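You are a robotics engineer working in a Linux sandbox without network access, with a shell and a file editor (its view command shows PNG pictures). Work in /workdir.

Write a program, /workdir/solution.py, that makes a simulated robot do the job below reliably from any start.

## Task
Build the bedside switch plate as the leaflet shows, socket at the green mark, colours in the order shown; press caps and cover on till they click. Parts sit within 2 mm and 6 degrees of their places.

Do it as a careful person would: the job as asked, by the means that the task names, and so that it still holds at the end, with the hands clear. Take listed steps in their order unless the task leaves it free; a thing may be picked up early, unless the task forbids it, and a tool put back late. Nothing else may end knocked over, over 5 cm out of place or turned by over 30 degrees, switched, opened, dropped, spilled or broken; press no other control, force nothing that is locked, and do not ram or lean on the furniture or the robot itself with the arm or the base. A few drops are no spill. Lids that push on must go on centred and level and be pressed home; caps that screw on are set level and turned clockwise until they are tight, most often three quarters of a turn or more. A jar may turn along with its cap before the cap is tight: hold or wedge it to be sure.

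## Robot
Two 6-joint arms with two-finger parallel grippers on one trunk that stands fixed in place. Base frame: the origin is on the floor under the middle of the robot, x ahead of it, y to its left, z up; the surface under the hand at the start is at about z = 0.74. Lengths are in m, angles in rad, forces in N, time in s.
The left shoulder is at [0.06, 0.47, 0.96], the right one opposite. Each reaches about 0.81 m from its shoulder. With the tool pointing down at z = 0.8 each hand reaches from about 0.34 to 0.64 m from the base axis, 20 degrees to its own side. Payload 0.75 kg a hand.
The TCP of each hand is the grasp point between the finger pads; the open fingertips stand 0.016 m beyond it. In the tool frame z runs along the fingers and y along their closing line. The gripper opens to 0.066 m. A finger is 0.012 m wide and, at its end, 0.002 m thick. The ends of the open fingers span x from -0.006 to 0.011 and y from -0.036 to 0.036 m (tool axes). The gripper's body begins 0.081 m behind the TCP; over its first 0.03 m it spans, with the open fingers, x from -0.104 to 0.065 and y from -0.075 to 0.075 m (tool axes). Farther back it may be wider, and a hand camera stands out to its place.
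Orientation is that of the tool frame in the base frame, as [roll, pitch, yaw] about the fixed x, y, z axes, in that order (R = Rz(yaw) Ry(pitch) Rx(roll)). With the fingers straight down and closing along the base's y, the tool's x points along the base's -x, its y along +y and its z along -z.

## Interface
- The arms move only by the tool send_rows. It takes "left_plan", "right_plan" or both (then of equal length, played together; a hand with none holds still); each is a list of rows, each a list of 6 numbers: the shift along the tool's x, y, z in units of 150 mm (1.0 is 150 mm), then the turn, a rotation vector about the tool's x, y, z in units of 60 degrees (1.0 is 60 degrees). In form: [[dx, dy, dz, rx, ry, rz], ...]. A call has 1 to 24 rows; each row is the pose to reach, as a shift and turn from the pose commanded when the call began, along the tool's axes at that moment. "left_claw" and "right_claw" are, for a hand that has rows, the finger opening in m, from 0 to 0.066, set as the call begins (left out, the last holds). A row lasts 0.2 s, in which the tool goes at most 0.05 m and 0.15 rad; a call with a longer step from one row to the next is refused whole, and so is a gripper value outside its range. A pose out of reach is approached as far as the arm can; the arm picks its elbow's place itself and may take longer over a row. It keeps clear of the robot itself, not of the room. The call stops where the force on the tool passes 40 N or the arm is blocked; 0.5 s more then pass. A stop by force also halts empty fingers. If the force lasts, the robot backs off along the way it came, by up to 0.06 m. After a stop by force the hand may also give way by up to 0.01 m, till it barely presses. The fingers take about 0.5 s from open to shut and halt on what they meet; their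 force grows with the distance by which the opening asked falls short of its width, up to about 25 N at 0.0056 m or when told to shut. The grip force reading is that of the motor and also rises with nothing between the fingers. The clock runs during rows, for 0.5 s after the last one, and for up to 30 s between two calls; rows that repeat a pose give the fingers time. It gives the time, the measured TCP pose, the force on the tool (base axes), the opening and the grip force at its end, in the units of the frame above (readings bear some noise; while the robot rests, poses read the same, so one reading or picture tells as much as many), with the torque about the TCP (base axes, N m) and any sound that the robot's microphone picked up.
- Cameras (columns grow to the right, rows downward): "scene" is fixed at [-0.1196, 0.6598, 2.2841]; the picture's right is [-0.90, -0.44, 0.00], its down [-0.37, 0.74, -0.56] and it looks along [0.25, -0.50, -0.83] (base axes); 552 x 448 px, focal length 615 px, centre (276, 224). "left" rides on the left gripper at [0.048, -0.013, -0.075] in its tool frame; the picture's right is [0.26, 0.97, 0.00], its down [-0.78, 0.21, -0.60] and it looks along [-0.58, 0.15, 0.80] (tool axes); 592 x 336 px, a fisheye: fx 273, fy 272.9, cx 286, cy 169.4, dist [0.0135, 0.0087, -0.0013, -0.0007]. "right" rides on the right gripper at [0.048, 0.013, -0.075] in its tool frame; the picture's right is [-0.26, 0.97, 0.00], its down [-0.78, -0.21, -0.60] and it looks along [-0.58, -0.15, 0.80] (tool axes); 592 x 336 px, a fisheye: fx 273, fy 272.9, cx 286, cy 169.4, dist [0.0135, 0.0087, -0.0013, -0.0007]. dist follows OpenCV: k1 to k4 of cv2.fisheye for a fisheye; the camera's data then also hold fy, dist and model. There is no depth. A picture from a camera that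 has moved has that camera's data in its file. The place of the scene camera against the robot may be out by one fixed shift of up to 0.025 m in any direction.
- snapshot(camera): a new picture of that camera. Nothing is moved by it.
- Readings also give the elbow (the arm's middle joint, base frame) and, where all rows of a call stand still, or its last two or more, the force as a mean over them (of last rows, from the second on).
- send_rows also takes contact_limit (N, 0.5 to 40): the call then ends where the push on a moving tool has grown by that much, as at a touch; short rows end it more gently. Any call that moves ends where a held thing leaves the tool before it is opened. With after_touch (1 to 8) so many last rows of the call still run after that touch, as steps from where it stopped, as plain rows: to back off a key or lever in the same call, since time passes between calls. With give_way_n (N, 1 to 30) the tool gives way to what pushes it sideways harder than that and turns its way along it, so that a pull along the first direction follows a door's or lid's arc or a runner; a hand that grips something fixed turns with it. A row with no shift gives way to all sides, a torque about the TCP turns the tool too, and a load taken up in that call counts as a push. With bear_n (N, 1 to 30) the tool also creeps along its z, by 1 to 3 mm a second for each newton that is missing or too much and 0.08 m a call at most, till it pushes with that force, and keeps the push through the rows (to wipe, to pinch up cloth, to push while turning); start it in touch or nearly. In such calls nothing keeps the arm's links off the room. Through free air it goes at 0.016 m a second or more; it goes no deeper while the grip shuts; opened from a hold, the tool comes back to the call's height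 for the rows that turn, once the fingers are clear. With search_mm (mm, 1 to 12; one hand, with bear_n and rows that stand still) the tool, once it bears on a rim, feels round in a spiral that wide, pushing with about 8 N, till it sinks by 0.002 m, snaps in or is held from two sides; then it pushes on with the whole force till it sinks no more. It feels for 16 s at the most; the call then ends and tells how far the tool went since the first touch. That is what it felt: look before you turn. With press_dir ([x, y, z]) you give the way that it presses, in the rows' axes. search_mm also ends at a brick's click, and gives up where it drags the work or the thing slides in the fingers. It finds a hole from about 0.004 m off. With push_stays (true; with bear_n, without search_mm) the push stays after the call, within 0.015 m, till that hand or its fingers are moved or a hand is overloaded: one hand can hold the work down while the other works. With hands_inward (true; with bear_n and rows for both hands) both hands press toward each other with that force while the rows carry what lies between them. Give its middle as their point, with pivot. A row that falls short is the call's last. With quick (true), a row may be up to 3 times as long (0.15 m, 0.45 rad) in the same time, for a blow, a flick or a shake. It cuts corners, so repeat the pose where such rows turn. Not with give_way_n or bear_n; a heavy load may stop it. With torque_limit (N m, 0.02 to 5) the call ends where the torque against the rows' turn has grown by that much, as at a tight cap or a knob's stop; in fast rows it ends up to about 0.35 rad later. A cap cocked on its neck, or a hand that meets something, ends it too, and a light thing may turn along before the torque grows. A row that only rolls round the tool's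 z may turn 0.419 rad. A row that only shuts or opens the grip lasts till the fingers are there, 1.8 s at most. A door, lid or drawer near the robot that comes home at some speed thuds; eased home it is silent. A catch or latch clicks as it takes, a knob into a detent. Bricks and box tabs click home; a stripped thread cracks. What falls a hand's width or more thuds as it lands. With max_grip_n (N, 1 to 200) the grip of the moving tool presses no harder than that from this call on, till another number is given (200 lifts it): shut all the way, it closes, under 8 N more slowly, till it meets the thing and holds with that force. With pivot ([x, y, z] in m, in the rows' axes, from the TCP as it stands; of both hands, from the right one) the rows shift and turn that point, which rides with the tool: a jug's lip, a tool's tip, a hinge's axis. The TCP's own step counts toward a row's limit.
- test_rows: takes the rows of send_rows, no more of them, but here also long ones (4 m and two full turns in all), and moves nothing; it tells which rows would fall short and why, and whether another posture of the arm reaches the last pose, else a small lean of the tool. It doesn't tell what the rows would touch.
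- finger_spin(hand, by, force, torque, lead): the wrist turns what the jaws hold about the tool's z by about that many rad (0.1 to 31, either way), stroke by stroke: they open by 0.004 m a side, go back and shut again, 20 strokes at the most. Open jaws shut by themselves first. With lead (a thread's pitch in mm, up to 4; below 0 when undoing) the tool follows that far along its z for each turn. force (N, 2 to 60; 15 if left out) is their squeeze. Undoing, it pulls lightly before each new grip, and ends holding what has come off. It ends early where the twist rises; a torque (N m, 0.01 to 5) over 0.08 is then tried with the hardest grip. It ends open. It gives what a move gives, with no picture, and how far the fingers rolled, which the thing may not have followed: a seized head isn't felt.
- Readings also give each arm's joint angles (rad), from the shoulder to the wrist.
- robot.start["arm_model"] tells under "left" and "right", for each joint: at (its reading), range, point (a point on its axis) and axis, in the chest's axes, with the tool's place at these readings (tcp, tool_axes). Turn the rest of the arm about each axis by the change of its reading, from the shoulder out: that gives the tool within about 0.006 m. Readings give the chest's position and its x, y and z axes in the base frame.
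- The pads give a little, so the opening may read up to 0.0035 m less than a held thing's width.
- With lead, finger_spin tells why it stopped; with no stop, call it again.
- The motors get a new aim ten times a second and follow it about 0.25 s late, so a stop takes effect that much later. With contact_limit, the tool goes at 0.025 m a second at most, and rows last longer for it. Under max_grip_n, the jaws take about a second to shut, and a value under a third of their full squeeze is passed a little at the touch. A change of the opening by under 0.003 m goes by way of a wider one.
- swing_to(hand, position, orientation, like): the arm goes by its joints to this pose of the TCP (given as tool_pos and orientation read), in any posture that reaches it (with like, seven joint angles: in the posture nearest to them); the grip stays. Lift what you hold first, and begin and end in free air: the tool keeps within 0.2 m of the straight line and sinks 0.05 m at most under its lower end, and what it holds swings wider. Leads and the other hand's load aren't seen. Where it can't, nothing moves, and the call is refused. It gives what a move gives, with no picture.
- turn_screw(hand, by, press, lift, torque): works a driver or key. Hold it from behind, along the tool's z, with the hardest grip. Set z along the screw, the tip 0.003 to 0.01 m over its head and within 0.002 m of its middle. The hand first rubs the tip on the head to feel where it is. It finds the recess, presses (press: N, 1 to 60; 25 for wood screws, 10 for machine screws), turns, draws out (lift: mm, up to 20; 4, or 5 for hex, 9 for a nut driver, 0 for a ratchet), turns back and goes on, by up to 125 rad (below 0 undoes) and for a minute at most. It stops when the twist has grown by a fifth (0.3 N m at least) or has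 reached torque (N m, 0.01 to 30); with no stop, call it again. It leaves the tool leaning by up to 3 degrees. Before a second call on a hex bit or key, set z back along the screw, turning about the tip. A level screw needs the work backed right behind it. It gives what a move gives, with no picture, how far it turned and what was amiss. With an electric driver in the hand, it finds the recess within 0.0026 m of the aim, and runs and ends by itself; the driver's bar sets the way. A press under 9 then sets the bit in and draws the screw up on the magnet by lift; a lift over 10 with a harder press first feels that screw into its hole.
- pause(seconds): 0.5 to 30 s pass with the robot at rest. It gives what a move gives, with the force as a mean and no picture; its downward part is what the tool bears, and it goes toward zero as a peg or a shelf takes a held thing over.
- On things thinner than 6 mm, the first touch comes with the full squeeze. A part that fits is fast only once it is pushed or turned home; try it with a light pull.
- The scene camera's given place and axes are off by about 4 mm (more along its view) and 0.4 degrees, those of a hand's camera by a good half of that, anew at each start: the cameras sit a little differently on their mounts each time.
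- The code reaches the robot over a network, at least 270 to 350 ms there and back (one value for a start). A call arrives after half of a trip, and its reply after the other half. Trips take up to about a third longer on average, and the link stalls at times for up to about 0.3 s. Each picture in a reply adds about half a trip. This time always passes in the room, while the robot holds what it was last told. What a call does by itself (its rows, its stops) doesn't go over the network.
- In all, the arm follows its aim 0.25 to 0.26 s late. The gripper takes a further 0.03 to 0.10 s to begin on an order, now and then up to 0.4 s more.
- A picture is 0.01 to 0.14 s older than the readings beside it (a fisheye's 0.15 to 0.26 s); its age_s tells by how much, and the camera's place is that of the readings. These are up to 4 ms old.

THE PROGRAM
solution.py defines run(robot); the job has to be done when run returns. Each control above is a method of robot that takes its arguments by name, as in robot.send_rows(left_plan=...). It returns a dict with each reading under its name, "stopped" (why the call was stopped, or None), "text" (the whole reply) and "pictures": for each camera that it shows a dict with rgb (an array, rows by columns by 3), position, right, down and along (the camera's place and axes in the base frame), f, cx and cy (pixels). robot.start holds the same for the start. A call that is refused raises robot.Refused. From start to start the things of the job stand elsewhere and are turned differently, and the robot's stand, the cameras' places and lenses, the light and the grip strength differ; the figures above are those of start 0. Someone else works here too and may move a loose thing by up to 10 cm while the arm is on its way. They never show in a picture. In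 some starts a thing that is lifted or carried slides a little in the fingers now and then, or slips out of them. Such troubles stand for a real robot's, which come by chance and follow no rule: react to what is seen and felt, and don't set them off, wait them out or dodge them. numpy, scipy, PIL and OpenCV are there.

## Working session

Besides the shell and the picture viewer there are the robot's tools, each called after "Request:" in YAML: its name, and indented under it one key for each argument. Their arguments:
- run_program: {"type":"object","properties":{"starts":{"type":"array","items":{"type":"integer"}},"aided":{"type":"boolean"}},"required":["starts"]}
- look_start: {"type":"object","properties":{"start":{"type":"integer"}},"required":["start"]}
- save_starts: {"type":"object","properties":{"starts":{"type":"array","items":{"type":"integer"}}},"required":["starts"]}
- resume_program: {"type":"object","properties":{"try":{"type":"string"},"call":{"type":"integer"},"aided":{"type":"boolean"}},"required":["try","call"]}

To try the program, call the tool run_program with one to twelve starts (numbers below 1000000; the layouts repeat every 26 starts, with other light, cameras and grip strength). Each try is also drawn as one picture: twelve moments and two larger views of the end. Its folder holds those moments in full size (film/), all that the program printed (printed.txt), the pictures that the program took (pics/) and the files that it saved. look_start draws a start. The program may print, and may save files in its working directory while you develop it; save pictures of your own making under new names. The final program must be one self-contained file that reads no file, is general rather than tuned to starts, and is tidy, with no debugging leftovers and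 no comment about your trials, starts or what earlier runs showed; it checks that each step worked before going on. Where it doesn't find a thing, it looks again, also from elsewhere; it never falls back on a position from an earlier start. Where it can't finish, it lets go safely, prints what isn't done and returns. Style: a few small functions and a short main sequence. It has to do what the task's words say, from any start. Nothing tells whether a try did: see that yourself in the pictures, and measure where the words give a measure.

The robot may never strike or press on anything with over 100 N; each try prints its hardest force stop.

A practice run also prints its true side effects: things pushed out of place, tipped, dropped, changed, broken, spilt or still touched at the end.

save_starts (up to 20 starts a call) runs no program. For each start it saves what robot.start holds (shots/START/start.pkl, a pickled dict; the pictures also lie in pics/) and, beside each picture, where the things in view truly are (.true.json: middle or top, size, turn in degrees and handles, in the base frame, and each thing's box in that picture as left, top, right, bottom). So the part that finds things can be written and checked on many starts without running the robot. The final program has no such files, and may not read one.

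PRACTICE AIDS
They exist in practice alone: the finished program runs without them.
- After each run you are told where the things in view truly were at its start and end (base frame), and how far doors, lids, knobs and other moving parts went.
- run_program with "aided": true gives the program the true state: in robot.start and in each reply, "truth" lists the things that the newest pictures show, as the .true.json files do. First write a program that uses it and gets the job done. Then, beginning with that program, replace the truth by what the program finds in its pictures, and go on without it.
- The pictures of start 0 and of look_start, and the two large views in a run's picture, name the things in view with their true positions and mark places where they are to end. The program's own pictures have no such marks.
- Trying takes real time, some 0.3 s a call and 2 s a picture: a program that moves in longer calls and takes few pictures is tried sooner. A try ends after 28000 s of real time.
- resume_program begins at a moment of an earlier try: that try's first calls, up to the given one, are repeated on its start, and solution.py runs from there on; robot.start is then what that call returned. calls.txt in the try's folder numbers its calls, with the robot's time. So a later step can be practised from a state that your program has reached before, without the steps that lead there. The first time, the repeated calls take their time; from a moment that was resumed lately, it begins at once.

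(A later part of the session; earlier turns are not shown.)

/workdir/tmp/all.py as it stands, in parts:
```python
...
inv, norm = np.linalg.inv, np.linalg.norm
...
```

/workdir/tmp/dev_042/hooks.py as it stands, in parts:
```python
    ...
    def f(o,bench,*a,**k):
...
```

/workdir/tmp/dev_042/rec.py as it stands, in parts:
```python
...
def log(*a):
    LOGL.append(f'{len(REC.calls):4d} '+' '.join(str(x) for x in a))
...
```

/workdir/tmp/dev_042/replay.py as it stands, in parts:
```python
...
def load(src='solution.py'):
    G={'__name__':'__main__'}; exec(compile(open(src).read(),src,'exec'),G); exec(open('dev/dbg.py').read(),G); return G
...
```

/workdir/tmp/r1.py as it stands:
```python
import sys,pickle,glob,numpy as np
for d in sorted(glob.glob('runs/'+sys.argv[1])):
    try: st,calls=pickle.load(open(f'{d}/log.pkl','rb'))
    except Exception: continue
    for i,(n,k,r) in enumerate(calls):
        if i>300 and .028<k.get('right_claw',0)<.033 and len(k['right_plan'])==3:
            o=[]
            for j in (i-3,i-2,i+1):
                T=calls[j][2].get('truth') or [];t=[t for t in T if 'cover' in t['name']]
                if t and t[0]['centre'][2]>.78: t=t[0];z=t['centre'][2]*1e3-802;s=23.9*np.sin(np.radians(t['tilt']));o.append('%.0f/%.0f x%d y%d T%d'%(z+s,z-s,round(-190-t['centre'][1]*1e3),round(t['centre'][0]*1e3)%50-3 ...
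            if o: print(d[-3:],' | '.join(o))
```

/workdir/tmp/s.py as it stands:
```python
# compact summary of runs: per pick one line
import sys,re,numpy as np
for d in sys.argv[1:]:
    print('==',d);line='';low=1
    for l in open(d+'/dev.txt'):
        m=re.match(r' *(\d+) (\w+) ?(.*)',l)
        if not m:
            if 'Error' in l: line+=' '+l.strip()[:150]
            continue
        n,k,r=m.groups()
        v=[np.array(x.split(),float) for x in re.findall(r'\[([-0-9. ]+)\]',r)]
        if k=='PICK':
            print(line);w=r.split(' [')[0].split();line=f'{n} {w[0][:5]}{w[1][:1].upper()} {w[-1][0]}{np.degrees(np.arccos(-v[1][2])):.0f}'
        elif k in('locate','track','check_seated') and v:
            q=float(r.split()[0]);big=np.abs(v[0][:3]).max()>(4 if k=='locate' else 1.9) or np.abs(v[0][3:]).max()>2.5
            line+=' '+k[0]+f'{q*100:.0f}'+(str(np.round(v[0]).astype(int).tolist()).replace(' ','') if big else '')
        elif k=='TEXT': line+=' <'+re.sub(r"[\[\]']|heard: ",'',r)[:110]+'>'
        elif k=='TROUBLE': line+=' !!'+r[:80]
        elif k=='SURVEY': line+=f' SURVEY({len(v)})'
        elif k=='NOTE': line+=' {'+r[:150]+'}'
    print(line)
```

Request:
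run_program:
  starts: [289,290,291,292,293,294,295,296,297,298,299,300]
  aided: true

```text
start 289: the program ran to its end; ended at 1118 s after 547 calls; force stops 0; side effects: none; picture: runs/045_start289/film.png
truly, at the start (base frame, m): grid frame middle [0.348, -0.03, 0.754], turned -83.0 degrees; wide socket module middle [0.647, 0.037, 0.757], turned -100.0 degrees; pilot lamp module middle [0.566, 0.025, 0.757], turned -66.0 degrees; switch module middle [0.473, 0.023, 0.757], turned -97.0 degrees; switch module middle [0.575, 0.09, 0.757], turned -104.0 degrees; switch module middle [0.491, 0.117, 0.757], turned -64.0 degrees; switch module middle [0.419, 0.164, 0.757], turned -90.0 degrees; switch module middle [0.541, 0.182, 0.757], turned -88.0 degrees; socket face middle [0.551, -0.466, 0.746], turned -67.0 degrees; orange lens middle [0.449, -0.444, 0.746], turned -81.0 degrees; red rocker middle [0.417, -0.543, 0.746], turned -86.0 degrees; black rocker middle [0.563, -0.372, 0.746], turned -86.0 degrees; white rocker middle [0.333, -0.483, 0.746], turned -83.0 degrees; blue rocker middle [0.516, -0.572, 0.746], turned -110.0 degrees; black rocker middle [0.449, -0.403, 0.746], turned -90.0 degrees; cover plate middle [0.34, -0.329, 0.757], turned -93.0 degrees
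truly, at the end (base frame, m): grid frame middle [0.535, -0.19, 0.794], turned -90.0 degrees; pilot lamp module middle [0.536, -0.267, 0.79], turned -90.0 degrees; switch module middle [0.536, -0.222, 0.79], turned -90.0 degrees; switch module middle [0.536, -0.245, 0.79], turned -90.0 degrees; switch module middle [0.536, -0.2, 0.79], turned -90.0 degrees; socket face middle [0.536, -0.122, 0.805], turned -90.0 degrees; orange lens middle [0.536, -0.267, 0.805], turned -90.0 degrees; red rocker middle [0.536, -0.156, 0.805], turned -90.0 degrees; black rocker middle [0.536, -0.178, 0.805], turned -90.0 degrees; white rocker middle [0.536, -0.2, 0.805], turned -90.0 degrees; blue rocker middle [0.536, -0.222, 0.805], turned -90.0 degrees; black rocker middle [0.536, -0.245, 0.805], turned -90.0 degrees; cover plate middle [0.535, -0.19, 0.802], turned -90.0 degrees; blue dispenser pump head middle [0.455, 0.32, 0.896], slid to -0.0 (shut 0.0, open 0.011); blue dispenser pump middle [0.455, 0.325, 0.811], turned -90.0 degrees; frame rest middle [0.34, -0.329, 0.746], turned -93.0 degrees
truly, parts that move: blue dispenser pump head slides from 0 (shut) to 11 (open) mm: -0 at the start, -0 to -0 on the way, -0 at the end

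start 290: the program ran to its end; ended at 1077 s after 550 calls; force stops 0; side effects: none; picture: runs/045_start290/film.png
truly, at the start (base frame, m): grid frame middle [0.286, -0.027, 0.754], turned -92.0 degrees; wide socket module middle [0.518, 0.069, 0.757], turned -88.0 degrees; pilot lamp module middle [0.511, -0.002, 0.757], turned -89.0 degrees; switch module middle [0.432, 0.012, 0.757], turned -70.0 degrees; switch module middle [0.387, 0.068, 0.757], turned -96.0 degrees; switch module middle [0.45, 0.107, 0.757], turned -95.0 degrees; switch module middle [0.385, 0.165, 0.757], turned -54.0 degrees; switch module middle [0.625, 0.033, 0.757], turned -64.0 degrees; socket face middle [0.528, -0.485, 0.746], turned -90.0 degrees; orange lens middle [0.435, -0.437, 0.746], turned -63.0 degrees; red rocker middle [0.432, -0.489, 0.746], turned -90.0 degrees; black rocker middle [0.495, -0.376, 0.746], turned -111.0 degrees; white rocker middle [0.3, -0.489, 0.746], turned -88.0 degrees; blue rocker middle [0.446, -0.552, 0.746], turned -104.0 degrees; black rocker middle [0.433, -0.354, 0.746], turned -94.0 degrees; cover plate middle [0.318, -0.312, 0.757], turned -97.0 degrees
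truly, at the end (base frame, m): grid frame middle [0.486, -0.189, 0.794], turned -90.0 degrees; wide socket module middle [0.486, -0.122, 0.79], turned -90.0 degrees; pilot lamp module middle [0.486, -0.267, 0.79], turned -90.0 degrees; switch module middle [0.486, -0.2, 0.79], turned -90.0 degrees; switch module middle [0.486, -0.222, 0.79], turned -90.0 degrees; switch module middle [0.486, -0.245, 0.79], turned -90.0 degrees; switch module middle [0.486, -0.178, 0.79], turned -90.0 degrees; switch module middle [0.486, -0.156, 0.79], turned -90.0 degrees; socket face middle [0.486, -0.122, 0.805], turned -90.0 degrees; orange lens middle [0.486, -0.267, 0.805], turned -90.0 degrees; red rocker middle [0.486, -0.156, 0.805], turned -90.0 degrees; black rocker middle [0.486, -0.178, 0.805], turned -91.0 degrees; white rocker middle [0.486, -0.2, 0.805], turned -90.0 degrees; blue rocker middle [0.486, -0.222, 0.805], turned -90.0 degrees; black rocker middle [0.486, -0.245, 0.805], turned -90.0 degrees; cover plate middle [0.485, -0.19, 0.802], turned -90.0 degrees
truly, parts that move: green dispenser pump head slides from 0 (shut) to 11 (open) mm: -0 at the start, -0 to -0 on the way, -0 at the end

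start 291: the program ran to its end; ended at 1161 s after 582 calls; force stops 0; side effects: none; picture: runs/045_start291/film.png
truly, at the start (base frame, m): grid frame middle [0.321, -0.048, 0.754], turned -86.0 degrees; wide socket module middle [0.506, 0.094, 0.757], turned -86.0 degrees; pilot lamp module middle [0.514, -0.004, 0.757], turned -83.0 degrees; switch module middle [0.437, 0.019, 0.757], turned -100.0 degrees; switch module middle [0.435, 0.066, 0.757], turned -97.0 degrees; switch module middle [0.412, 0.143, 0.757], turned -112.0 degrees; switch module middle [0.341, 0.169, 0.757], turned -77.0 degrees; switch module middle [0.501, 0.199, 0.757], turned -77.0 degrees; socket face middle [0.603, -0.42, 0.746], turned -67.0 degrees; orange lens middle [0.417, -0.439, 0.746], turned -96.0 degrees; red rocker middle [0.434, -0.511, 0.746], turned -82.0 degrees; black rocker middle [0.491, -0.435, 0.746], turned -115.0 degrees; white rocker middle [0.311, -0.497, 0.746], turned -84.0 degrees; blue rocker middle [0.639, -0.543, 0.746], turned -82.0 degrees; black rocker middle [0.452, -0.384, 0.746], turned -96.0 degrees; cover plate middle [0.314, -0.324, 0.757], turned -85.0 degrees
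truly, at the end (base frame, m): grid frame middle [0.486, -0.189, 0.794], turned -90.0 degrees; wide socket module middle [0.486, -0.122, 0.79], turned -90.0 degrees; pilot lamp module middle [0.486, -0.267, 0.79], turned -90.0 degrees; switch module middle [0.486, -0.222, 0.79], turned -90.0 degrees; switch module middle [0.486, -0.245, 0.79], turned -90.0 degrees; switch module middle [0.486, -0.178, 0.79], turned -90.0 degrees; switch module middle [0.486, -0.2, 0.79], turned -90.0 degrees; switch module middle [0.486, -0.156, 0.79], turned -90.0 degrees; socket face middle [0.486, -0.122, 0.805], turned -90.0 degrees; orange lens middle [0.486, -0.267, 0.805], turned -90.0 degrees; red rocker middle [0.486, -0.156, 0.805], turned -90.0 degrees; black rocker middle [0.486, -0.178, 0.805], turned -90.0 degrees; white rocker middle [0.486, -0.2, 0.805], turned -90.0 degrees; blue rocker middle [0.486, -0.222, 0.805], turned -89.0 degrees; black rocker middle [0.486, -0.245, 0.805], turned -90.0 degrees; cover plate middle [0.485, -0.19, 0.802], turned -90.0 degrees
truly, parts that move: blue dispenser pump head slides from 0 (shut) to 11 (open) mm: -0 at the start, -0 to -0 on the way, -0 at the end

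start 292: the program ran to its end; ended at 1076 s after 535 calls; force stops 0; side effects: none; picture: runs/045_start292/film.png
truly, at the start (base frame, m): grid frame middle [0.306, -0.027, 0.754], turned -96.0 degrees; wide socket module middle [0.575, 0.078, 0.757], turned -75.0 degrees; pilot lamp module middle [0.515, -0.003, 0.757], turned -84.0 degrees; switch module middle [0.432, 0.023, 0.757], turned -102.0 degrees; switch module middle [0.411, 0.082, 0.757], turned -124.0 degrees; switch module middle [0.502, 0.097, 0.757], turned -74.0 degrees; switch module middle [0.393, 0.168, 0.757], turned -76.0 degrees; switch module middle [0.471, 0.175, 0.757], turned -117.0 degrees; socket face middle [0.499, -0.485, 0.746], turned -88.0 degrees; orange lens middle [0.457, -0.435, 0.746], turned -95.0 degrees; red rocker middle [0.428, -0.56, 0.746], turned -104.0 degrees; black rocker middle [0.5, -0.393, 0.746], turned -90.0 degrees; white rocker middle [0.396, -0.495, 0.746], turned -85.0 degrees; blue rocker middle [0.638, -0.476, 0.746], turned -107.0 degrees; black rocker middle [0.425, -0.39, 0.746], turned -94.0 degrees; cover plate middle [0.323, -0.345, 0.757], turned -91.0 degrees
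truly, at the end (base frame, m): grid frame middle [0.485, -0.189, 0.794], turned -90.0 degrees; pilot lamp module middle [0.485, -0.267, 0.79], turned -90.0 degrees; switch module middle [0.485, -0.245, 0.79], turned -90.0 degrees; socket face middle [0.485, -0.123, 0.805], turned -90.0 degrees; orange lens middle [0.485, -0.267, 0.805], turned -90.0 degrees; red rocker middle [0.485, -0.156, 0.805], turned -90.0 degrees; black rocker middle [0.485, -0.178, 0.805], turned -90.0 degrees; white rocker middle [0.485, -0.2, 0.805], turned -90.0 degrees; blue rocker middle [0.485, -0.222, 0.805], turned -90.0 degrees; black rocker middle [0.485, -0.245, 0.805], turned -90.0 degrees; cover plate middle [0.485, -0.19, 0.802], turned -91.0 degrees; blue dispenser pump middle [0.405, 0.325, 0.811], turned -90.0 degrees; brass thumb nut middle [0.295, 0.32, 0.747], turned 90.0 degrees; frame rest middle [0.323, -0.345, 0.746], turned -91.0 degrees; black dispenser pump head middle [0.475, 0.32, 0.896], slid to -0.0 (shut 0.0, open 0.011); brass thumb nut middle [0.295, 0.39, 0.747], turned 90.0 degrees
truly, parts that move: black dispenser pump head slides from 0 (shut) to 11 (open) mm: -0 at the start, -0 to -0 on the way, -0 at the end

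start 293: the program ran to its end; ended at 985 s after 509 calls; force stops 0; side effects: none; picture: runs/045_start293/film.png
truly, at the start (base frame, m): grid frame middle [0.288, -0.025, 0.754], turned -90.0 degrees; wide socket module middle [0.575, 0.059, 0.757], turned -102.0 degrees; pilot lamp module middle [0.514, -0.018, 0.757], turned -76.0 degrees; switch module middle [0.395, 0.007, 0.757], turned -117.0 degrees; switch module middle [0.474, 0.07, 0.757], turned -124.0 degrees; switch module middle [0.449, 0.154, 0.757], turned -92.0 degrees; switch module middle [0.368, 0.137, 0.757], turned -108.0 degrees; switch module middle [0.611, 0.125, 0.757], turned -103.0 degrees; socket face middle [0.521, -0.452, 0.746], turned -104.0 degrees; orange lens middle [0.45, -0.449, 0.746], turned -116.0 degrees; red rocker middle [0.447, -0.535, 0.746], turned -109.0 degrees; black rocker middle [0.564, -0.381, 0.746], turned -79.0 degrees; white rocker middle [0.35, -0.509, 0.746], turned -114.0 degrees; blue rocker middle [0.609, -0.497, 0.746], turned -121.0 degrees; black rocker middle [0.446, -0.384, 0.746], turned -77.0 degrees; cover plate middle [0.302, -0.346, 0.757], turned -93.0 degrees
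truly, at the end (base frame, m): grid frame middle [0.486, -0.189, 0.794], turned -90.0 degrees; wide socket module middle [0.486, -0.123, 0.79], turned -90.0 degrees; pilot lamp module middle [0.486, -0.267, 0.79], turned -90.0 degrees; switch module middle [0.486, -0.178, 0.79], turned -90.0 degrees; switch module middle [0.486, -0.222, 0.79], turned -90.0 degrees; switch module middle [0.486, -0.245, 0.79], turned -90.0 degrees; switch module middle [0.486, -0.2, 0.79], turned -90.0 degrees; switch module middle [0.486, -0.156, 0.79], turned -90.0 degrees; socket face middle [0.486, -0.123, 0.805], turned -90.0 degrees; orange lens middle [0.486, -0.267, 0.805], turned -90.0 degrees; red rocker middle [0.486, -0.156, 0.805], turned -90.0 degrees; black rocker middle [0.486, -0.178, 0.805], turned -89.0 degrees; white rocker middle [0.486, -0.2, 0.805], turned -90.0 degrees; blue rocker middle [0.486, -0.222, 0.805], turned -91.0 degrees; black rocker middle [0.486, -0.245, 0.805], turned -90.0 degrees; cover plate middle [0.485, -0.19, 0.802], turned -90.0 degrees
truly, parts that move: blue dispenser pump head slides from 0 (shut) to 11 (open) mm: -0 at the start, -0 to -0 on the way, -0 at the end

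start 294: the program ran to its end; ended at 1283 s after 618 calls; force stops 0; side effects: none; picture: runs/045_start294/film.png
truly, at the start (base frame, m): grid frame middle [0.282, -0.054, 0.754], turned -91.0 degrees; wide socket module middle [0.496, 0.081, 0.757], turned -93.0 degrees; pilot lamp module middle [0.519, 0.001, 0.757], turned -87.0 degrees; switch module middle [0.44, -0.014, 0.757], turned -114.0 degrees; switch module middle [0.431, 0.057, 0.757], turned -101.0 degrees; switch module middle [0.433, 0.114, 0.757], turned -96.0 degrees; switch module middle [0.352, 0.138, 0.757], turned -62.0 degrees; switch module middle [0.611, 0.118, 0.757], turned -71.0 degrees; socket face middle [0.611, -0.435, 0.746], turned -75.0 degrees; orange lens middle [0.525, -0.498, 0.746], turned -82.0 degrees; red rocker middle [0.386, -0.547, 0.746], turned -103.0 degrees; black rocker middle [0.51, -0.438, 0.746], turned -64.0 degrees; white rocker middle [0.44, -0.482, 0.746], turned -108.0 degrees; blue rocker middle [0.569, -0.56, 0.746], turned -121.0 degrees; black rocker middle [0.503, -0.369, 0.746], turned -74.0 degrees; cover plate middle [0.319, -0.314, 0.757], turned -94.0 degrees
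truly, at the end (base frame, m): pilot lamp module middle [0.486, -0.267, 0.79], turned -90.0 degrees; switch module middle [0.486, -0.245, 0.79], turned -90.0 degrees; socket face middle [0.486, -0.122, 0.805], turned -90.0 degrees; orange lens middle [0.486, -0.267, 0.805], turned -90.0 degrees; red rocker middle [0.486, -0.156, 0.805], turned -90.0 degrees; black rocker middle [0.486, -0.245, 0.805], turned -90.0 degrees; white rocker middle [0.486, -0.2, 0.805], turned -90.0 degrees; blue rocker middle [0.486, -0.222, 0.805], turned -90.0 degrees; black rocker middle [0.486, -0.178, 0.805], turned -90.0 degrees; cover plate middle [0.485, -0.19, 0.802], turned -90.0 degrees; blue dispenser pump head middle [0.405, 0.32, 0.896], slid to -0.0 (shut 0.0, open 0.011); blue dispenser pump middle [0.405, 0.325, 0.811], turned -90.0 degrees; brass thumb nut middle [0.295, 0.32, 0.747], turned 90.0 degrees; frame rest middle [0.319, -0.314, 0.746], turned -94.0 degrees; black dispenser pump head middle [0.475, 0.32, 0.896], slid to -0.0 (shut 0.0, open 0.011); brass thumb nut middle [0.295, 0.39, 0.747], turned 90.0 degrees
truly, parts that move: blue dispenser pump head slides from 0 (shut) to 11 (open) mm: -0 at the start, -0 to -0 on the way, -0 at the end; black dispenser pump head slides from 0 (shut) to 11 (open) mm: -0 at the start, -0 to -0 on the way, -0 at the end

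start 295: the program ran to its end; ended at 1142 s after 542 calls; force stops 0; side effects: none; picture: runs/045_start295/film.png
truly, at the start (base frame, m): grid frame middle [0.302, -0.027, 0.754], turned -83.0 degrees; wide socket module middle [0.627, -0.011, 0.757], turned -116.0 degrees; pilot lamp module middle [0.547, -0.009, 0.757], turned -83.0 degrees; switch module middle [0.424, -0.003, 0.757], turned -85.0 degrees; switch module middle [0.424, 0.076, 0.757], turned -66.0 degrees; switch module middle [0.432, 0.168, 0.757], turned -121.0 degrees; switch module middle [0.311, 0.147, 0.757], turned -74.0 degrees; switch module middle [0.63, 0.14, 0.757], turned -102.0 degrees; socket face middle [0.515, -0.473, 0.746], turned -67.0 degrees; orange lens middle [0.405, -0.465, 0.746], turned -79.0 degrees; red rocker middle [0.449, -0.562, 0.746], turned -76.0 degrees; black rocker middle [0.542, -0.409, 0.746], turned -95.0 degrees; white rocker middle [0.27, -0.496, 0.746], turned -92.0 degrees; blue rocker middle [0.382, -0.529, 0.746], turned -120.0 degrees; black rocker middle [0.437, -0.361, 0.746], turned -103.0 degrees; cover plate middle [0.308, -0.321, 0.757], turned -88.0 degrees
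truly, at the end (base frame, m): grid frame middle [0.486, -0.19, 0.794], turned -90.0 degrees; wide socket module middle [0.486, -0.122, 0.79], turned -90.0 degrees; pilot lamp module middle [0.486, -0.267, 0.79], turned -90.0 degrees; switch module middle [0.486, -0.2, 0.79], turned -90.0 degrees; switch module middle [0.486, -0.245, 0.79], turned -90.0 degrees; switch module middle [0.486, -0.178, 0.79], turned -90.0 degrees; switch module middle [0.486, -0.223, 0.79], turned -90.0 degrees; socket face middle [0.486, -0.122, 0.805], turned -90.0 degrees; orange lens middle [0.486, -0.267, 0.805], turned -90.0 degrees; red rocker middle [0.486, -0.156, 0.805], turned -90.0 degrees; black rocker middle [0.486, -0.178, 0.805], turned -90.0 degrees; white rocker middle [0.486, -0.2, 0.805], turned -90.0 degrees; blue rocker middle [0.486, -0.223, 0.805], turned -90.0 degrees; black rocker middle [0.486, -0.245, 0.805], turned -90.0 degrees; cover plate middle [0.485, -0.19, 0.802], turned -90.0 degrees; frame rest middle [0.308, -0.321, 0.746], turned -88.0 degrees
truly, parts that move: blue dispenser pump head slides from 0 (shut) to 11 (open) mm: -0 at the start, -0 to -0 on the way, -0 at the end

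start 296: the program ran to its end; ended at 1103 s after 547 calls; force stops 0; side effects: none; picture: runs/045_start296/film.png
truly, at the start (base frame, m): grid frame middle [0.306, -0.079, 0.754], turned -80.0 degrees; wide socket module middle [0.524, 0.079, 0.757], turned -96.0 degrees; pilot lamp module middle [0.456, 0.057, 0.757], turned -101.0 degrees; switch module middle [0.443, 0.008, 0.757], turned -78.0 degrees; switch module middle [0.37, 0.075, 0.757], turned -111.0 degrees; switch module middle [0.303, 0.071, 0.757], turned -94.0 degrees; switch module middle [0.419, 0.193, 0.757], turned -92.0 degrees; switch module middle [0.61, 0.043, 0.757], turned -120.0 degrees; socket face middle [0.5, -0.458, 0.746], turned -98.0 degrees; orange lens middle [0.427, -0.433, 0.746], turned -83.0 degrees; red rocker middle [0.413, -0.496, 0.746], turned -119.0 degrees; black rocker middle [0.504, -0.368, 0.746], turned -98.0 degrees; white rocker middle [0.323, -0.505, 0.746], turned -90.0 degrees; blue rocker middle [0.597, -0.567, 0.746], turned -84.0 degrees; black rocker middle [0.406, -0.39, 0.746], turned -89.0 degrees; cover plate middle [0.302, -0.339, 0.757], turned -87.0 degrees
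truly, at the end (base frame, m): pilot lamp module middle [0.486, -0.267, 0.79], turned -90.0 degrees; socket face middle [0.485, -0.123, 0.805], turned -90.0 degrees; orange lens middle [0.486, -0.267, 0.805], turned -90.0 degrees; red rocker middle [0.486, -0.156, 0.805], turned -90.0 degrees; black rocker middle [0.486, -0.245, 0.805], turned -90.0 degrees; white rocker middle [0.486, -0.2, 0.805], turned -90.0 degrees; blue rocker middle [0.486, -0.222, 0.805], turned -90.0 degrees; black rocker middle [0.486, -0.178, 0.805], turned -90.0 degrees; cover plate middle [0.485, -0.19, 0.802], turned -89.0 degrees; blue dispenser pump head middle [0.405, 0.32, 0.896], slid to -0.0 (shut 0.0, open 0.011); blue dispenser pump middle [0.405, 0.325, 0.811], turned -90.0 degrees; brass thumb nut middle [0.295, 0.32, 0.747], turned 90.0 degrees; frame rest middle [0.302, -0.339, 0.746], turned -87.0 degrees; black dispenser pump head middle [0.475, 0.32, 0.896], slid to -0.0 (shut 0.0, open 0.011); brass thumb nut middle [0.295, 0.39, 0.747], turned 90.0 degrees; black dispenser pump middle [0.475, 0.325, 0.811], turned -90.0 degrees
truly, parts that move: blue dispenser pump head slides from 0 (shut) to 11 (open) mm: -0 at the start, -0 to -0 on the way, -0 at the end; green dispenser pump head slides from 0 (shut) to 11 (open) mm: -0 at the start, -0 to -0 on the way, -0 at the end; black dispenser pump head slides from 0 (shut) to 11 (open) mm: -0 at the start, -0 to -0 on the way, -0 at the end

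start 297: the program ran to its end; ended at 1028 s after 523 calls; force stops 0; side effects: none; picture: runs/045_start297/film.png
truly, at the start (base frame, m): grid frame middle [0.313, -0.082, 0.754], turned -81.0 degrees; wide socket module middle [0.579, 0.041, 0.757], turned -84.0 degrees; pilot lamp module middle [0.501, -0.018, 0.757], turned -83.0 degrees; switch module middle [0.43, -0.005, 0.757], turned -88.0 degrees; switch module middle [0.485, 0.065, 0.757], turned -75.0 degrees; switch module middle [0.444, 0.156, 0.757], turned -72.0 degrees; switch module middle [0.366, 0.14, 0.757], turned -114.0 degrees; switch module middle [0.641, 0.119, 0.757], turned -57.0 degrees; socket face middle [0.58, -0.495, 0.746], turned -110.0 degrees; orange lens middle [0.486, -0.449, 0.746], turned -53.0 degrees; red rocker middle [0.402, -0.532, 0.746], turned -86.0 degrees; black rocker middle [0.529, -0.388, 0.746], turned -61.0 degrees; white rocker middle [0.262, -0.512, 0.746], turned -86.0 degrees; blue rocker middle [0.492, -0.537, 0.746], turned -103.0 degrees; black rocker middle [0.417, -0.398, 0.746], turned -122.0 degrees; cover plate middle [0.322, -0.353, 0.757], turned -90.0 degrees
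truly, at the end (base frame, m): grid frame middle [0.486, -0.19, 0.794], turned -90.0 degrees; wide socket module middle [0.485, -0.123, 0.79], turned -89.0 degrees; pilot lamp module middle [0.486, -0.267, 0.79], turned -90.0 degrees; switch module middle [0.486, -0.156, 0.79], turned -90.0 degrees; switch module middle [0.486, -0.245, 0.79], turned -90.0 degrees; switch module middle [0.486, -0.222, 0.79], turned -90.0 degrees; switch module middle [0.486, -0.178, 0.79], turned -90.0 degrees; switch module middle [0.486, -0.2, 0.79], turned -90.0 degrees; socket face middle [0.485, -0.123, 0.805], turned -89.0 degrees; orange lens middle [0.486, -0.267, 0.805], turned -90.0 degrees; red rocker middle [0.486, -0.156, 0.805], turned -90.0 degrees; black rocker middle [0.486, -0.245, 0.805], turned -90.0 degrees; white rocker middle [0.486, -0.2, 0.805], turned -90.0 degrees; blue rocker middle [0.486, -0.222, 0.805], turned -90.0 degrees; black rocker middle [0.486, -0.178, 0.805], turned -90.0 degrees; cover plate middle [0.485, -0.19, 0.802], turned -89.0 degrees
truly, parts that move: blue dispenser pump head slides from 0 (shut) to 11 (open) mm: -0 at the start, -0 to -0 on the way, -0 at the end; green dispenser pump head slides from 0 (shut) to 11 (open) mm: -0 at the start, -0 to -0 on the way, -0 at the end

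start 298: the program ran to its end; ended at 1164 s after 571 calls; force stops 0; side effects: none; picture: runs/045_start298/film.png
truly, at the start (base frame, m): grid frame middle [0.357, -0.061, 0.754], turned -78.0 degrees; wide socket module middle [0.552, 0.085, 0.757], turned -76.0 degrees; pilot lamp module middle [0.573, -0.004, 0.757], turned -105.0 degrees; switch module middle [0.474, 0.016, 0.757], turned -99.0 degrees; switch module middle [0.475, 0.077, 0.757], turned -106.0 degrees; switch module middle [0.49, 0.176, 0.757], turned -107.0 degrees; switch module middle [0.317, 0.135, 0.757], turned -62.0 degrees; switch module middle [0.556, 0.164, 0.757], turned -109.0 degrees; socket face middle [0.658, -0.367, 0.746], turned -102.0 degrees; orange lens middle [0.524, -0.464, 0.746], turned -87.0 degrees; red rocker middle [0.434, -0.54, 0.746], turned -98.0 degrees; black rocker middle [0.549, -0.423, 0.746], turned -87.0 degrees; white rocker middle [0.313, -0.494, 0.746], turned -57.0 degrees; blue rocker middle [0.621, -0.469, 0.746], turned -107.0 degrees; black rocker middle [0.477, -0.392, 0.746], turned -112.0 degrees; cover plate middle [0.368, -0.322, 0.757], turned -92.0 degrees
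truly, at the end (base frame, m): grid frame middle [0.536, -0.19, 0.794], turned -90.0 degrees; pilot lamp module middle [0.536, -0.267, 0.79], turned -90.0 degrees; switch module middle [0.536, -0.245, 0.79], turned -90.0 degrees; socket face middle [0.536, -0.123, 0.805], turned -90.0 degrees; orange lens middle [0.536, -0.267, 0.805], turned -90.0 degrees; red rocker middle [0.536, -0.156, 0.805], turned -90.0 degrees; black rocker middle [0.536, -0.178, 0.805], turned -90.0 degrees; white rocker middle [0.536, -0.2, 0.805], turned -90.0 degrees; blue rocker middle [0.536, -0.223, 0.805], turned -90.0 degrees; black rocker middle [0.536, -0.245, 0.805], turned -90.0 degrees; cover plate middle [0.535, -0.19, 0.802], turned -90.0 degrees; blue dispenser pump head middle [0.455, 0.32, 0.896], slid to -0.0 (shut 0.0, open 0.011); blue dispenser pump middle [0.455, 0.325, 0.811], turned -90.0 degrees; frame rest middle [0.368, -0.322, 0.746], turned -92.0 degrees; black dispenser pump head middle [0.525, 0.32, 0.896], slid to -0.0 (shut 0.0, open 0.011); black dispenser pump middle [0.525, 0.325, 0.811], turned -90.0 degrees
truly, parts that move: blue dispenser pump head slides from 0 (shut) to 11 (open) mm: -0 at the start, -0 to -0 on the way, -0 at the end; black dispenser pump head slides from 0 (shut) to 11 (open) mm: -0 at the start, -0 to -0 on the way, -0 at the end

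start 299: the program ran to its end; ended at 1140 s after 535 calls; force stops 0; side effects: none; picture: runs/045_start299/film.png
truly, at the start (base frame, m): grid frame middle [0.289, -0.032, 0.754], turned -93.0 degrees; wide socket module middle [0.536, 0.097, 0.757], turned -106.0 degrees; pilot lamp module middle [0.53, 0.011, 0.757], turned -80.0 degrees; switch module middle [0.445, -0.004, 0.757], turned -112.0 degrees; switch module middle [0.431, 0.059, 0.757], turned -103.0 degrees; switch module middle [0.387, 0.171, 0.757], turned -68.0 degrees; switch module middle [0.319, 0.139, 0.757], turned -101.0 degrees; switch module middle [0.461, 0.208, 0.757], turned -76.0 degrees; socket face middle [0.505, -0.469, 0.746], turned -92.0 degrees; orange lens middle [0.411, -0.456, 0.746], turned -73.0 degrees; red rocker middle [0.439, -0.539, 0.746], turned -100.0 degrees; black rocker middle [0.51, -0.385, 0.746], turned -124.0 degrees; white rocker middle [0.318, -0.5, 0.746], turned -63.0 degrees; blue rocker middle [0.461, -0.582, 0.746], turned -98.0 degrees; black rocker middle [0.416, -0.393, 0.746], turned -88.0 degrees; cover plate middle [0.306, -0.323, 0.757], turned -89.0 degrees
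truly, at the end (base frame, m): grid frame middle [0.486, -0.189, 0.794], turned -90.0 degrees; wide socket module middle [0.486, -0.122, 0.79], turned -90.0 degrees; pilot lamp module middle [0.486, -0.267, 0.79], turned -90.0 degrees; switch module middle [0.486, -0.222, 0.79], turned -90.0 degrees; switch module middle [0.486, -0.2, 0.79], turned -90.0 degrees; switch module middle [0.486, -0.178, 0.79], turned -90.0 degrees; switch module middle [0.486, -0.245, 0.79], turned -91.0 degrees; switch module middle [0.486, -0.156, 0.79], turned -90.0 degrees; socket face middle [0.486, -0.122, 0.805], turned -90.0 degrees; orange lens middle [0.486, -0.267, 0.805], turned -90.0 degrees; red rocker middle [0.486, -0.156, 0.805], turned -90.0 degrees; black rocker middle [0.486, -0.245, 0.805], turned -90.0 degrees; white rocker middle [0.486, -0.2, 0.805], turned -90.0 degrees; blue rocker middle [0.486, -0.222, 0.805], turned -90.0 degrees; black rocker middle [0.486, -0.178, 0.805], turned -90.0 degrees; cover plate middle [0.485, -0.19, 0.802], turned -90.0 degrees
truly, parts that move: green dispenser pump head slides from 0 (shut) to 11 (open) mm: -0 at the start, -0 to -0 on the way, -0 at the end; blue dispenser pump head slides from 0 (shut) to 11 (open) mm: -0 at the start, -0 to -0 on the way, -0 at the end

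start 300: the program ran to its end; ended at 1059 s after 535 calls; force stops 0; side effects: none; picture: runs/045_start300/film.png
truly, at the start (base frame, m): grid frame middle [0.308, -0.034, 0.754], turned -101.0 degrees; wide socket module middle [0.627, 0.075, 0.757], turned -91.0 degrees; pilot lamp module middle [0.596, -0.016, 0.757], turned -76.0 degrees; switch module middle [0.514, 0.061, 0.757], turned -95.0 degrees; switch module middle [0.434, -0.008, 0.757], turned -99.0 degrees; switch module middle [0.413, 0.117, 0.757], turned -70.0 degrees; switch module middle [0.324, 0.151, 0.757], turned -125.0 degrees; switch module middle [0.415, 0.179, 0.757], turned -48.0 degrees; socket face middle [0.517, -0.477, 0.746], turned -89.0 degrees; orange lens middle [0.412, -0.432, 0.746], turned -85.0 degrees; red rocker middle [0.432, -0.514, 0.746], turned -78.0 degrees; black rocker middle [0.492, -0.364, 0.746], turned -79.0 degrees; white rocker middle [0.299, -0.477, 0.746], turned -116.0 degrees; blue rocker middle [0.602, -0.556, 0.746], turned -75.0 degrees; black rocker middle [0.418, -0.369, 0.746], turned -78.0 degrees; cover plate middle [0.304, -0.314, 0.757], turned -94.0 degrees
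truly, at the end (base frame, m): grid frame middle [0.486, -0.19, 0.794], turned -90.0 degrees; wide socket module middle [0.486, -0.122, 0.79], turned -90.0 degrees; pilot lamp module middle [0.486, -0.267, 0.79], turned -90.0 degrees; switch module middle [0.486, -0.245, 0.79], turned -90.0 degrees; switch module middle [0.486, -0.156, 0.79], turned -90.0 degrees; switch module middle [0.486, -0.223, 0.79], turned -90.0 degrees; switch module middle [0.486, -0.2, 0.79], turned -90.0 degrees; switch module middle [0.486, -0.178, 0.79], turned -90.0 degrees; socket face middle [0.486, -0.122, 0.805], turned -90.0 degrees; orange lens middle [0.486, -0.267, 0.805], turned -90.0 degrees; red rocker middle [0.486, -0.156, 0.805], turned -90.0 degrees; black rocker middle [0.486, -0.178, 0.805], turned -90.0 degrees; white rocker middle [0.486, -0.2, 0.805], turned -90.0 degrees; blue rocker middle [0.486, -0.223, 0.805], turned -90.0 degrees; black rocker middle [0.486, -0.245, 0.805], turned -90.0 degrees; cover plate middle [0.485, -0.19, 0.802], turned -90.0 degrees
```

```bash
cd /workdir; python3 tmp/r1.py '045*'; python3 tmp/s.py runs/045_* | cut -c1-250 | grep -E '==|!!|pop|coverP' | tr '\n' ' ' | sed 's/== runs\/045_start/\n/g' | cut -c1-700
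```

```text
289 21/9 x3 y-4 T0 | 21/9 x0 y1 T0 | 1/1 x0 y0 T0
290 20/8 x3 y-4 T0 | 20/8 x0 y1 T0 | 1/1 x0 y0 T0
291 22/10 x3 y-3 T0 | 21/9 x0 y1 T0 | 1/1 x0 y0 T0
292 22/10 x2 y-7 T0 | 22/10 x-2 y0 T3 | 1/1 x0 y0 T0
293 20/8 x0 y-5 T0 | 20/8 x-3 y1 T4 | 1/1 x0 y0 T0
294 23/9 x4 y-4 T0 | 22/10 x1 y1 T0 | 0/0 x0 y1 T0
295 22/10 x3 y-3 T0 | 21/9 x-1 y1 T0 | 1/1 x0 y0 T0
296 21/9 x3 y-3 T0 | 19/7 x1 y1 T0 | 7/5 x0 y1 T0
297 22/10 x3 y-5 T0 | 21/9 x1 y1 T0 | 7/5 x1 y1 T0
298 22/10 x2 y-3 T0 | 22/10 x-2 y1 T0 | 1/1 x-2 y1 T0
299 20/8 x2 y-4 T0 | 19/7 x-1 y1 T0 | 1/1 x0 y0 T0
300 20/8 x2 y-4 T0 | 19/7 x-1 y1 T0 | 1/1 x0 y0 T0

289 110 sockeM l52 l87 l81 !!out of the left arm's reach {recover} 520 coverP r0 l88 l90 t86 t87 t88 t85 c89 <snap> {p9:1:0} 
290 523 coverP r0 l80 l77 t81 t81 t81 t80 c82 <snap> {p9:1:0} 
291 421 blueR r4 l80 l76 t83 t87[0,0,-3,0,1,1] t87 t83 t83[0,0,1,0,5,0] t83 t82[0,0,1,0,3,0] t77 t81 t79 t85 t76 t75 t77 t77 t80 t80[-2,0,0,0,8,0] t79[-2,0,-1,0,7,0] t80[-1,0,0,0,7,0] t82[-1,0,0,0,7,0] t82[-2,0,1,0,7,0] t83[-1,0,0,0,7,0] !!it does not go 555 coverP r0 l85 l83 t81 t80 t84[0,0,-3,0,0,0] t85 c85 <snap> {p9:1:0} 
292 230 switcM r0 !!it is not where it was seen l10[6,7,0,0,0,0] {recover} SURVEY(11) 508 coverP r0 l87 l84 t87 t84 t85 t87 c87 <snap> {p9:1:0} 
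293 482 coverP r0 l83 l86 t86 t87 t87 t87 c90[1,-2,2,0,0,0] <snap> {p9:1:0} 
294 178 switcM l35 !!it is not where it was seen l36[24,29,1,0,0,-16] {recover} SURVEY(13) SURVEY(14) 200 switcM l45 l71[4,-1,2,0,-1,-2] l68 t36[0,0,0,6,2,-1] !!it is not seen in the hand {recover} t36[0,3,-5,0,0,0] 221 switcM l36 !!it is not where it was seen l70[7,17,0,0,1,-12] {recover} 591 coverP r0 l83 l85 t77 t81 t77 t73 c84 <snap> {p9:1:0} 
295 515 coverP r0 l85 l86 t83 t83 t82 t84 c76[6,-3,3,-2,2,1] <snap> {p9:1:0} 
296 200 switcM l0 !!it is not where it was seen l31[-24,-38,-1,0,-1,3] {recover} SURVEY(10) SURVEY(11) 513 coverP r0 l80 l87 t84 t82 t83 t86 c76[1,0,5,0,3,0] c89[1,-2,2,0,0,1] <snap> {p9:1:0} 
297 482 coverP r0 l89 l90 t86 t86 t90 t89 c81[1,0,5,0,3,0] c85[5,-1,3,2,3,1] c84 <snap> {p9:1:0} 
298 171 switcM l20 !!it is not where it was seen l11[9,-3,0,0,0,-89] {recover} SURVEY(12) SURVEY(13) 544 coverP r0 l80 l81 t77 t82 t82 t81 c76 <snap> {p9:1:0} 
299 80 sockeM l15 !!it is not where it was seen l28[42,18,0,0,0,62] {recover} SURVEY(14) SURVEY(15) 508 coverP r0 l82 l81 t79 t81 t81 t82 c89 <snap> {p9:1:0} 
300 508 coverP r0 l83 l80 t84 t84 t83 t78 c80 <snap> {p9:1:0} 
```

```bash
cd /workdir; export SRC=tmp/all.py OMP_NUM_THREADS=1; cat tmp/c3.py; python3 tmp/s.py runs/045_start291 | grep -A1 blueR | cut -c1-500; python3 tmp/c3.py 045_start291 424 446 | cut -c1-230 | head -40; awk '$1>=424 && $1<=446' runs/045_start291/dev.txt | cut -c1-130
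```

```text
# c3.py RUN FROM TO : moves + truth changes of things on the box (box frame, mm from seat)
import sys,pickle,re
d,a,b=sys.argv[1],int(sys.argv[2]),int(sys.argv[3])
st,calls=pickle.load(open(f'runs/{d}/log.pkl','rb'));L=open(f'runs/{d}/dev.txt').read().split('\n')
bx=[t['centre'][0]+.08 for r in [st]+[c[2] for c in calls] for t in r.get('truth') or [] if t['name']=='blue dispenser pump head']
bx=bx[0] if bx else .485
seen=set()
for c in range(a,min(b,len(calls))+1):
    n,k,r=calls[c-1];out=[]
    for l in L:
        if l[:4].strip()==str(c) and ' cal ' not in l:
            m=re.match(r'.* move r \[(\S+) (\S+) (\S+)\] miss \[(\S+) (\S+) (\S+).*F (\[.*\]) (o\S+)',l)
            if m: v=[float(x) for x in m.groups()[:6]];out.append('mv(%.0f %.0f %.0f) miss(%.0f %.0f %.0f) F%s'%(-190-v[1],v[0]-bx*1e3,v[2]-797,-v[4],v[3],v[5],m[7]))
            else: out.append(l[5:70])
    if n=='snapshot' or len(sys.argv)>4:
        for t in r.get('truth') or []:
            if 'centre' in t and 'yaw' in t and t['centre'][2]>.78 and 'pump' not in t['name']:
                z0=.802 if 'cover' in t['name'] else .794 if 'frame' in t['name'] else .79 if 'module' in t['name'] else .805
                p=[round((-.19-t['centre'][1])*1e3),round((t['centre'][0]-bx)*1e3),round((t['centre'][2]-z0)*1e3)]
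                s='%s%s y%.0f t%s'%(t['name'][:5],p,t['yaw']+90,t.get('tilt'))
                if 'cover' in t['name'] or abs(p[2])>0 or abs(p[1])>1 or t.get('tilt'): out.append(s.replace(' tNone','').replace(', ',' '))
    if out: print(c,' | '.join(out))
421 blueR r4 l80 l76 t83 t87[0,0,-3,0,1,1] t87 t83 t83[0,0,1,0,5,0] t83 t82[0,0,1,0,3,0] t77 t81 t79 t85 t76 t75 t77 t77 t80 t80[-2,0,0,0,8,0] t79[-2,0,-1,0,7,0] t80[-1,0,0,0,7,0] t82[-1,0,0,0,7,0] t82[-2,0,1,0,7,0] t83[-1,0,0,0,7,0] !!it does not go in {recover} t87
492 blueR r24 l91[0,2,0,0,0,-3] l85 t81 t82 t78 t79 <snap> {p9:1:0}
513 blackR r0 l71 l65 t69[-1,0,0,0,3,0] t78 t70 t66 <snap> {p9:1:0}
424 mv(364 146 -20) miss(-1 -1 -3) F[2 0 4]
425 locate 0.76 [-0.2 0.1 -0.3 -0.0 0.1 1.0]
426 mv(366 146 -40) miss(-1 -0 -1) F[-26 4 6]
428 mv(366 147 -29) miss(-0 0 2) F[15 -2 -7]
429 track 0.83 [0.9 0.1 0.4 -0.5 -1.6 -0.7]
430 mv(39 2 52) miss(-0 -0 1) F[18 9 -3]
431 track 0.87 [-0.5 0.2 -2.8 0.2 1.0 0.9] | blue [31 -1 31] y1 t2
432 mv(40 2 42) miss(-1 -0 1) F[1 -1 4]
433 track 0.87 [0.2 -0.1 -0.2 0.3 -0.3 -0.2] | blue [32 -2 21] y0 t1
434 mv(39 2 35) miss(-1 1 1) F[-15 -7 1]
435 track 0.83 [-0.1 0.1 0.2 0.3 -1.1 -0.1] | blue [31 0 13] y0 t1
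436 mv(40 2 24) miss(-1 3 9) F[6 4 18]
437 mv(40 2 42) miss(-2 2 1) F[6 2 -7]
438 track 0.83 [-0.4 -0.3 1.1 -0.1 5.3 0.3] | blue [30 0 22] y0 t5
439 mv(38 3 33) miss(-1 -0 1) F[-14 -10 1]
440 track 0.83 [0.1 0.3 -0.8 -0.5 -1.2 0.1] | blue [30 -1 13] y0 t0
441 mv(39 2 24) miss(-1 2 9) F[6 6 19]
442 mv(39 2 42) miss(0 0 0) F[0 1 -8]
443 track 0.82 [-0.5 0.2 1.0 -0.2 2.7 0.3] | blue [32 -1 21] y0 t4
444 mv(38 1 33) miss(-1 0 1) F[-13 -9 1]
445 track 0.77 [0.1 -0.2 0.1 -0.0 -0.0 -0.1] | blue [31 -2 13] y0 t1
446 mv(38 2 22) miss(-1 1 10) F[-1 1 19]
 424 move r [630.8 -554.5 777.4] miss [-1.3 1.4 -2.6 0.1 0.5 0.1] F [2 0 4] o61.9
 425 cal right 0.00 [0.0 0.0 0.0 0.0 0.0 0.0] [-23 3 -6 -38 -21 -17 -11 5 0]
 425 locate 0.76 [-0.2 0.1 -0.3 -0.0 0.1 1.0]
 426 move r [630.9 -555.7 757.1] miss [-0.5 1.4 -0.7 0.1 0.2 0.2] F [-26 4 6] o61.7
 428 move r [631.6 -555.7 768.4] miss [0.5 0.0 2.2 0.1 0.2 0.2] F [15 -2 -7] o42.7
 429 cal right 0.00 [0.0 0.0 0.0 0.0 0.0 0.0] [-23 3 -6 -38 -21 -17 -11 5 0]
 429 track 0.83 [0.9 0.1 0.4 -0.5 -1.6 -0.7]
 430 move r [487.2 -229.3 848.7] miss [-0.2 0.5 0.9 0.1 -0.1 0.2] F [18 9 -3] o42.5
 431 cal right 0.90 [0.3 0.4 0.2 -0.1 0.2 0.1] [-23 5 -7 -37 -17 -18 -10 6 1]
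 431 track 0.87 [-0.5 0.2 -2.8 0.2 1.0 0.9]
 432 move r [487.1 -229.5 839.4] miss [-0.1 0.9 1.2 0.1 -0.0 0.1] F [1 -1 4] o42.5
 433 cal right 0.72 [-0.4 -0.5 -0.1 0.1 -0.2 -0.1] [-23 3 -6 -37 -21 -17 -11 5 0]
 433 track 0.87 [0.2 -0.1 -0.2 0.3 -0.3 -0.2]
 434 move r [487.3 -229.3 831.6] miss [1.1 1.1 0.8 -0.0 0.2 -0.0] F [-15 -7 1] o42.5
 435 cal right 0.86 [0.2 -0.4 0.1 0.0 0.0 0.1] [-23 3 -6 -36 -21 -19 -10 5 0]
 435 track 0.83 [-0.1 0.1 0.2 0.3 -1.1 -0.1]
 436 move r [487.3 -229.9 821.0] miss [3.2 0.9 8.9 0.4 -0.8 -0.1] F [6 4 18] o42.5
 437 move r [487.3 -229.9 839.5] miss [1.6 1.6 0.7 0.5 -0.4 0.1] F [6 2 -7] o42.5
 438 cal right 0.63 [0.1 -0.3 0.1 0.1 -0.0 0.0] [-24 2 -5 -35 -23 -20 -10 4 0]
 438 track 0.83 [-0.4 -0.3 1.1 -0.1 5.3 0.3]
 439 move r [487.7 -228.5 830.0] miss [-0.1 1.4 1.2 0.3 -0.1 0.0] F [-14 -10 1] o42.5
 440 cal right 0.87 [0.0 0.1 0.3 -0.0 0.1 0.0] [-24 2 -5 -34 -20 -21 -10 5 1]
 440 track 0.83 [0.1 0.3 -0.8 -0.5 -1.2 0.1]
 441 move r [487.1 -228.8 820.5] miss [1.7 1.4 9.3 0.4 -0.7 0.0] F [6 6 19] o42.7
 442 move r [486.7 -228.8 839.0] miss [0.3 -0.3 0.2 0.2 -0.1 -0.1] F [0 1 -8] o42.7
 443 cal right 0.78 [-0.5 -0.2 -0.4 0.0 -0.2 -0.1] [-23 2 -5 -35 -23 -19 -11 4 0]
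 443 track 0.82 [-0.5 0.2 1.0 -0.2 2.7 0.3]
 444 move r [486.4 -228.4 829.8] miss [0.0 0.8 1.3 0.1 -0.3 -0.1] F [-13 -9 1] o42.7
 445 cal right 0.90 [0.3 0.3 0.1 -0.0 0.4 0.1] [-24 3 -5 -32 -19 -23 -10 5 1]
 445 track 0.77 [0.1 -0.2 0.1 -0.0 -0.0 -0.1]
 446 move r [486.6 -228.2 819.2] miss [1.4 1.2 10.2 0.3 -0.6 0.2] F [-1 1 19] o42.7
```

```bash
cd /workdir; cat > tmp/ins.py <<'E'
import sys,pickle,glob,re,numpy as np,collections
rows=[]
for d in sorted(sum((glob.glob('runs/'+a) for a in sys.argv[1:]),[])):
    try: st,calls=pickle.load(open(f'{d}/log.pkl','rb'));D=pickle.load(open(f'{d}/data.pkl','rb'))
    except Exception: continue
    bx=.535 if int(d.split('start')[1])%26 in(3,12) else .485
    T=[x for x in D if x.get('kind')=='track' and x['side']=='right']
    slots=[0,-3,-1.5,-.5,.5,1.5,2.5,3.5,-3,-1.5,-.5,.5,1.5,2.5,3.5,0]
    cnt=collections.Counter()
    for x in T:
        i=x['part'];c=x['call']
        if i in(0,15):continue
        p=(np.linalg.inv(x['box'])@x['result'][0])[:3,3]*1e3;z=p[2]-(57 if i<8 else 67)
        if abs(p[1])>6 or not 1<z<8:continue
        tr=[t for t in calls[c-1][2].get('truth') or [] if 'centre' in t and ('module' in t['name'])==(i<8) and 'frame' not in t['name'] and abs(t['centre'][0]-bx)<.006 and abs(-190-t['centre'][1]*1e3-slots[i]*22.2)<6 and t['centre'][2]>.81]
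        if not tr:continue
        t=tr[0]['centre'];ok=any('right_claw' in calls[k][1] for k in range(c,min(c+4,len(calls))))
        cnt[i]+=1
        rows.append((i,-190-t[1]*1e3-slots[i]*22.2,(t[0]-bx)*1e3,ok,cnt[i],p[0]-slots[i]*22.2,p[1],int(d.split('start')[1])))
R=np.array(rows,float)
for name,m in(('modules',R[:,0]<8),('caps',R[:,0]>=8)):
    r=R[m];f=r[r[:,4]==1];print(name,len(f),'first ok',f[:,3].mean().round(3),'x',f[:,1].mean().round(2),f[:,1].std().round(2),'y',f[:,2].mean().round(2),f[:,2].std().round(2),'est x',f[:,5].mean().round(2),f[:,5].std().round(2))
    for k,n in((1,'x'),(2,'y')):
        print(' ',n,' '.join('%+.1f:%d/%d'%(b,r[abs(r[:,k]-b)<=.25,3].sum(),(abs(r[:,k]-b)<=.25).sum()) for b in np.arange(-3.5,3.6,.5) if (abs(r[:,k]-b)<=.25).any()))
    print('  attempts',collections.Counter(r[r[:,3]==1,4].astype(int).tolist()))
    for i in np.unique(f[:,0]): g=f[f[:,0]==i];print('   ',int(i),g[:,3].mean().round(2),g[:,1].mean().round(2),g[:,1].std().round(2),g[:,2].mean().round(2))
E
python3 tmp/ins.py '029*' '030*' '035*' '037*' '043*' '045*'
```

```text
modules 418 first ok 0.902 x -0.19 0.81 y -0.24 0.96 est x 0.02 0.7
  x -2.5:6/7 -2.0:0/2 -1.5:34/39 -1.0:41/47 -0.5:129/143 +0.0:66/68 +0.5:110/125 +1.0:13/15 +1.5:17/23 +2.5:0/1
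  y -3.0:0/3 -2.0:31/33 -1.0:143/145 +0.0:161/176 +1.0:75/97 +2.0:6/15 +3.0:0/1
  attempts Counter({1: 377, 2: 27, 3: 11, 4: 1})
    1 0.93 0.15 0.95 -0.59
    2 0.95 -0.11 0.86 -0.43
    3 0.93 -0.3 0.61 -0.37
    4 0.9 -0.18 0.69 -0.23
    5 0.85 -0.22 0.84 -0.28
    6 0.92 -0.38 0.78 0.03
    7 0.83 -0.3 0.76 0.18
caps 411 first ok 0.9 x -0.11 0.93 y -0.81 1.05 est x 0.07 0.77
  x -3.5:0/6 -3.0:0/4 -2.5:0/8 -2.0:3/19 -1.5:30/43 -1.0:33/38 -0.5:122/130 +0.0:52/54 +0.5:111/115 +1.0:25/27 +1.5:30/32 +2.0:5/5
  y -3.0:15/17 -2.0:83/96 -1.0:165/190 +0.0:111/124 +1.0:36/48 +2.0:2/5
  attempts Counter({1: 370, 2: 30, 4: 5, 3: 4, 9: 1, 10: 1, 11: 1})
    8 0.98 0.27 0.84 -0.72
    9 0.86 -0.34 0.9 -0.81
    10 0.92 0.13 0.92 -0.88
    11 0.81 -0.37 1.02 -0.9
    12 0.88 -0.2 0.98 -1.1
    13 1.0 0.19 0.79 -0.61
    14 0.85 -0.43 0.71 -0.64
```

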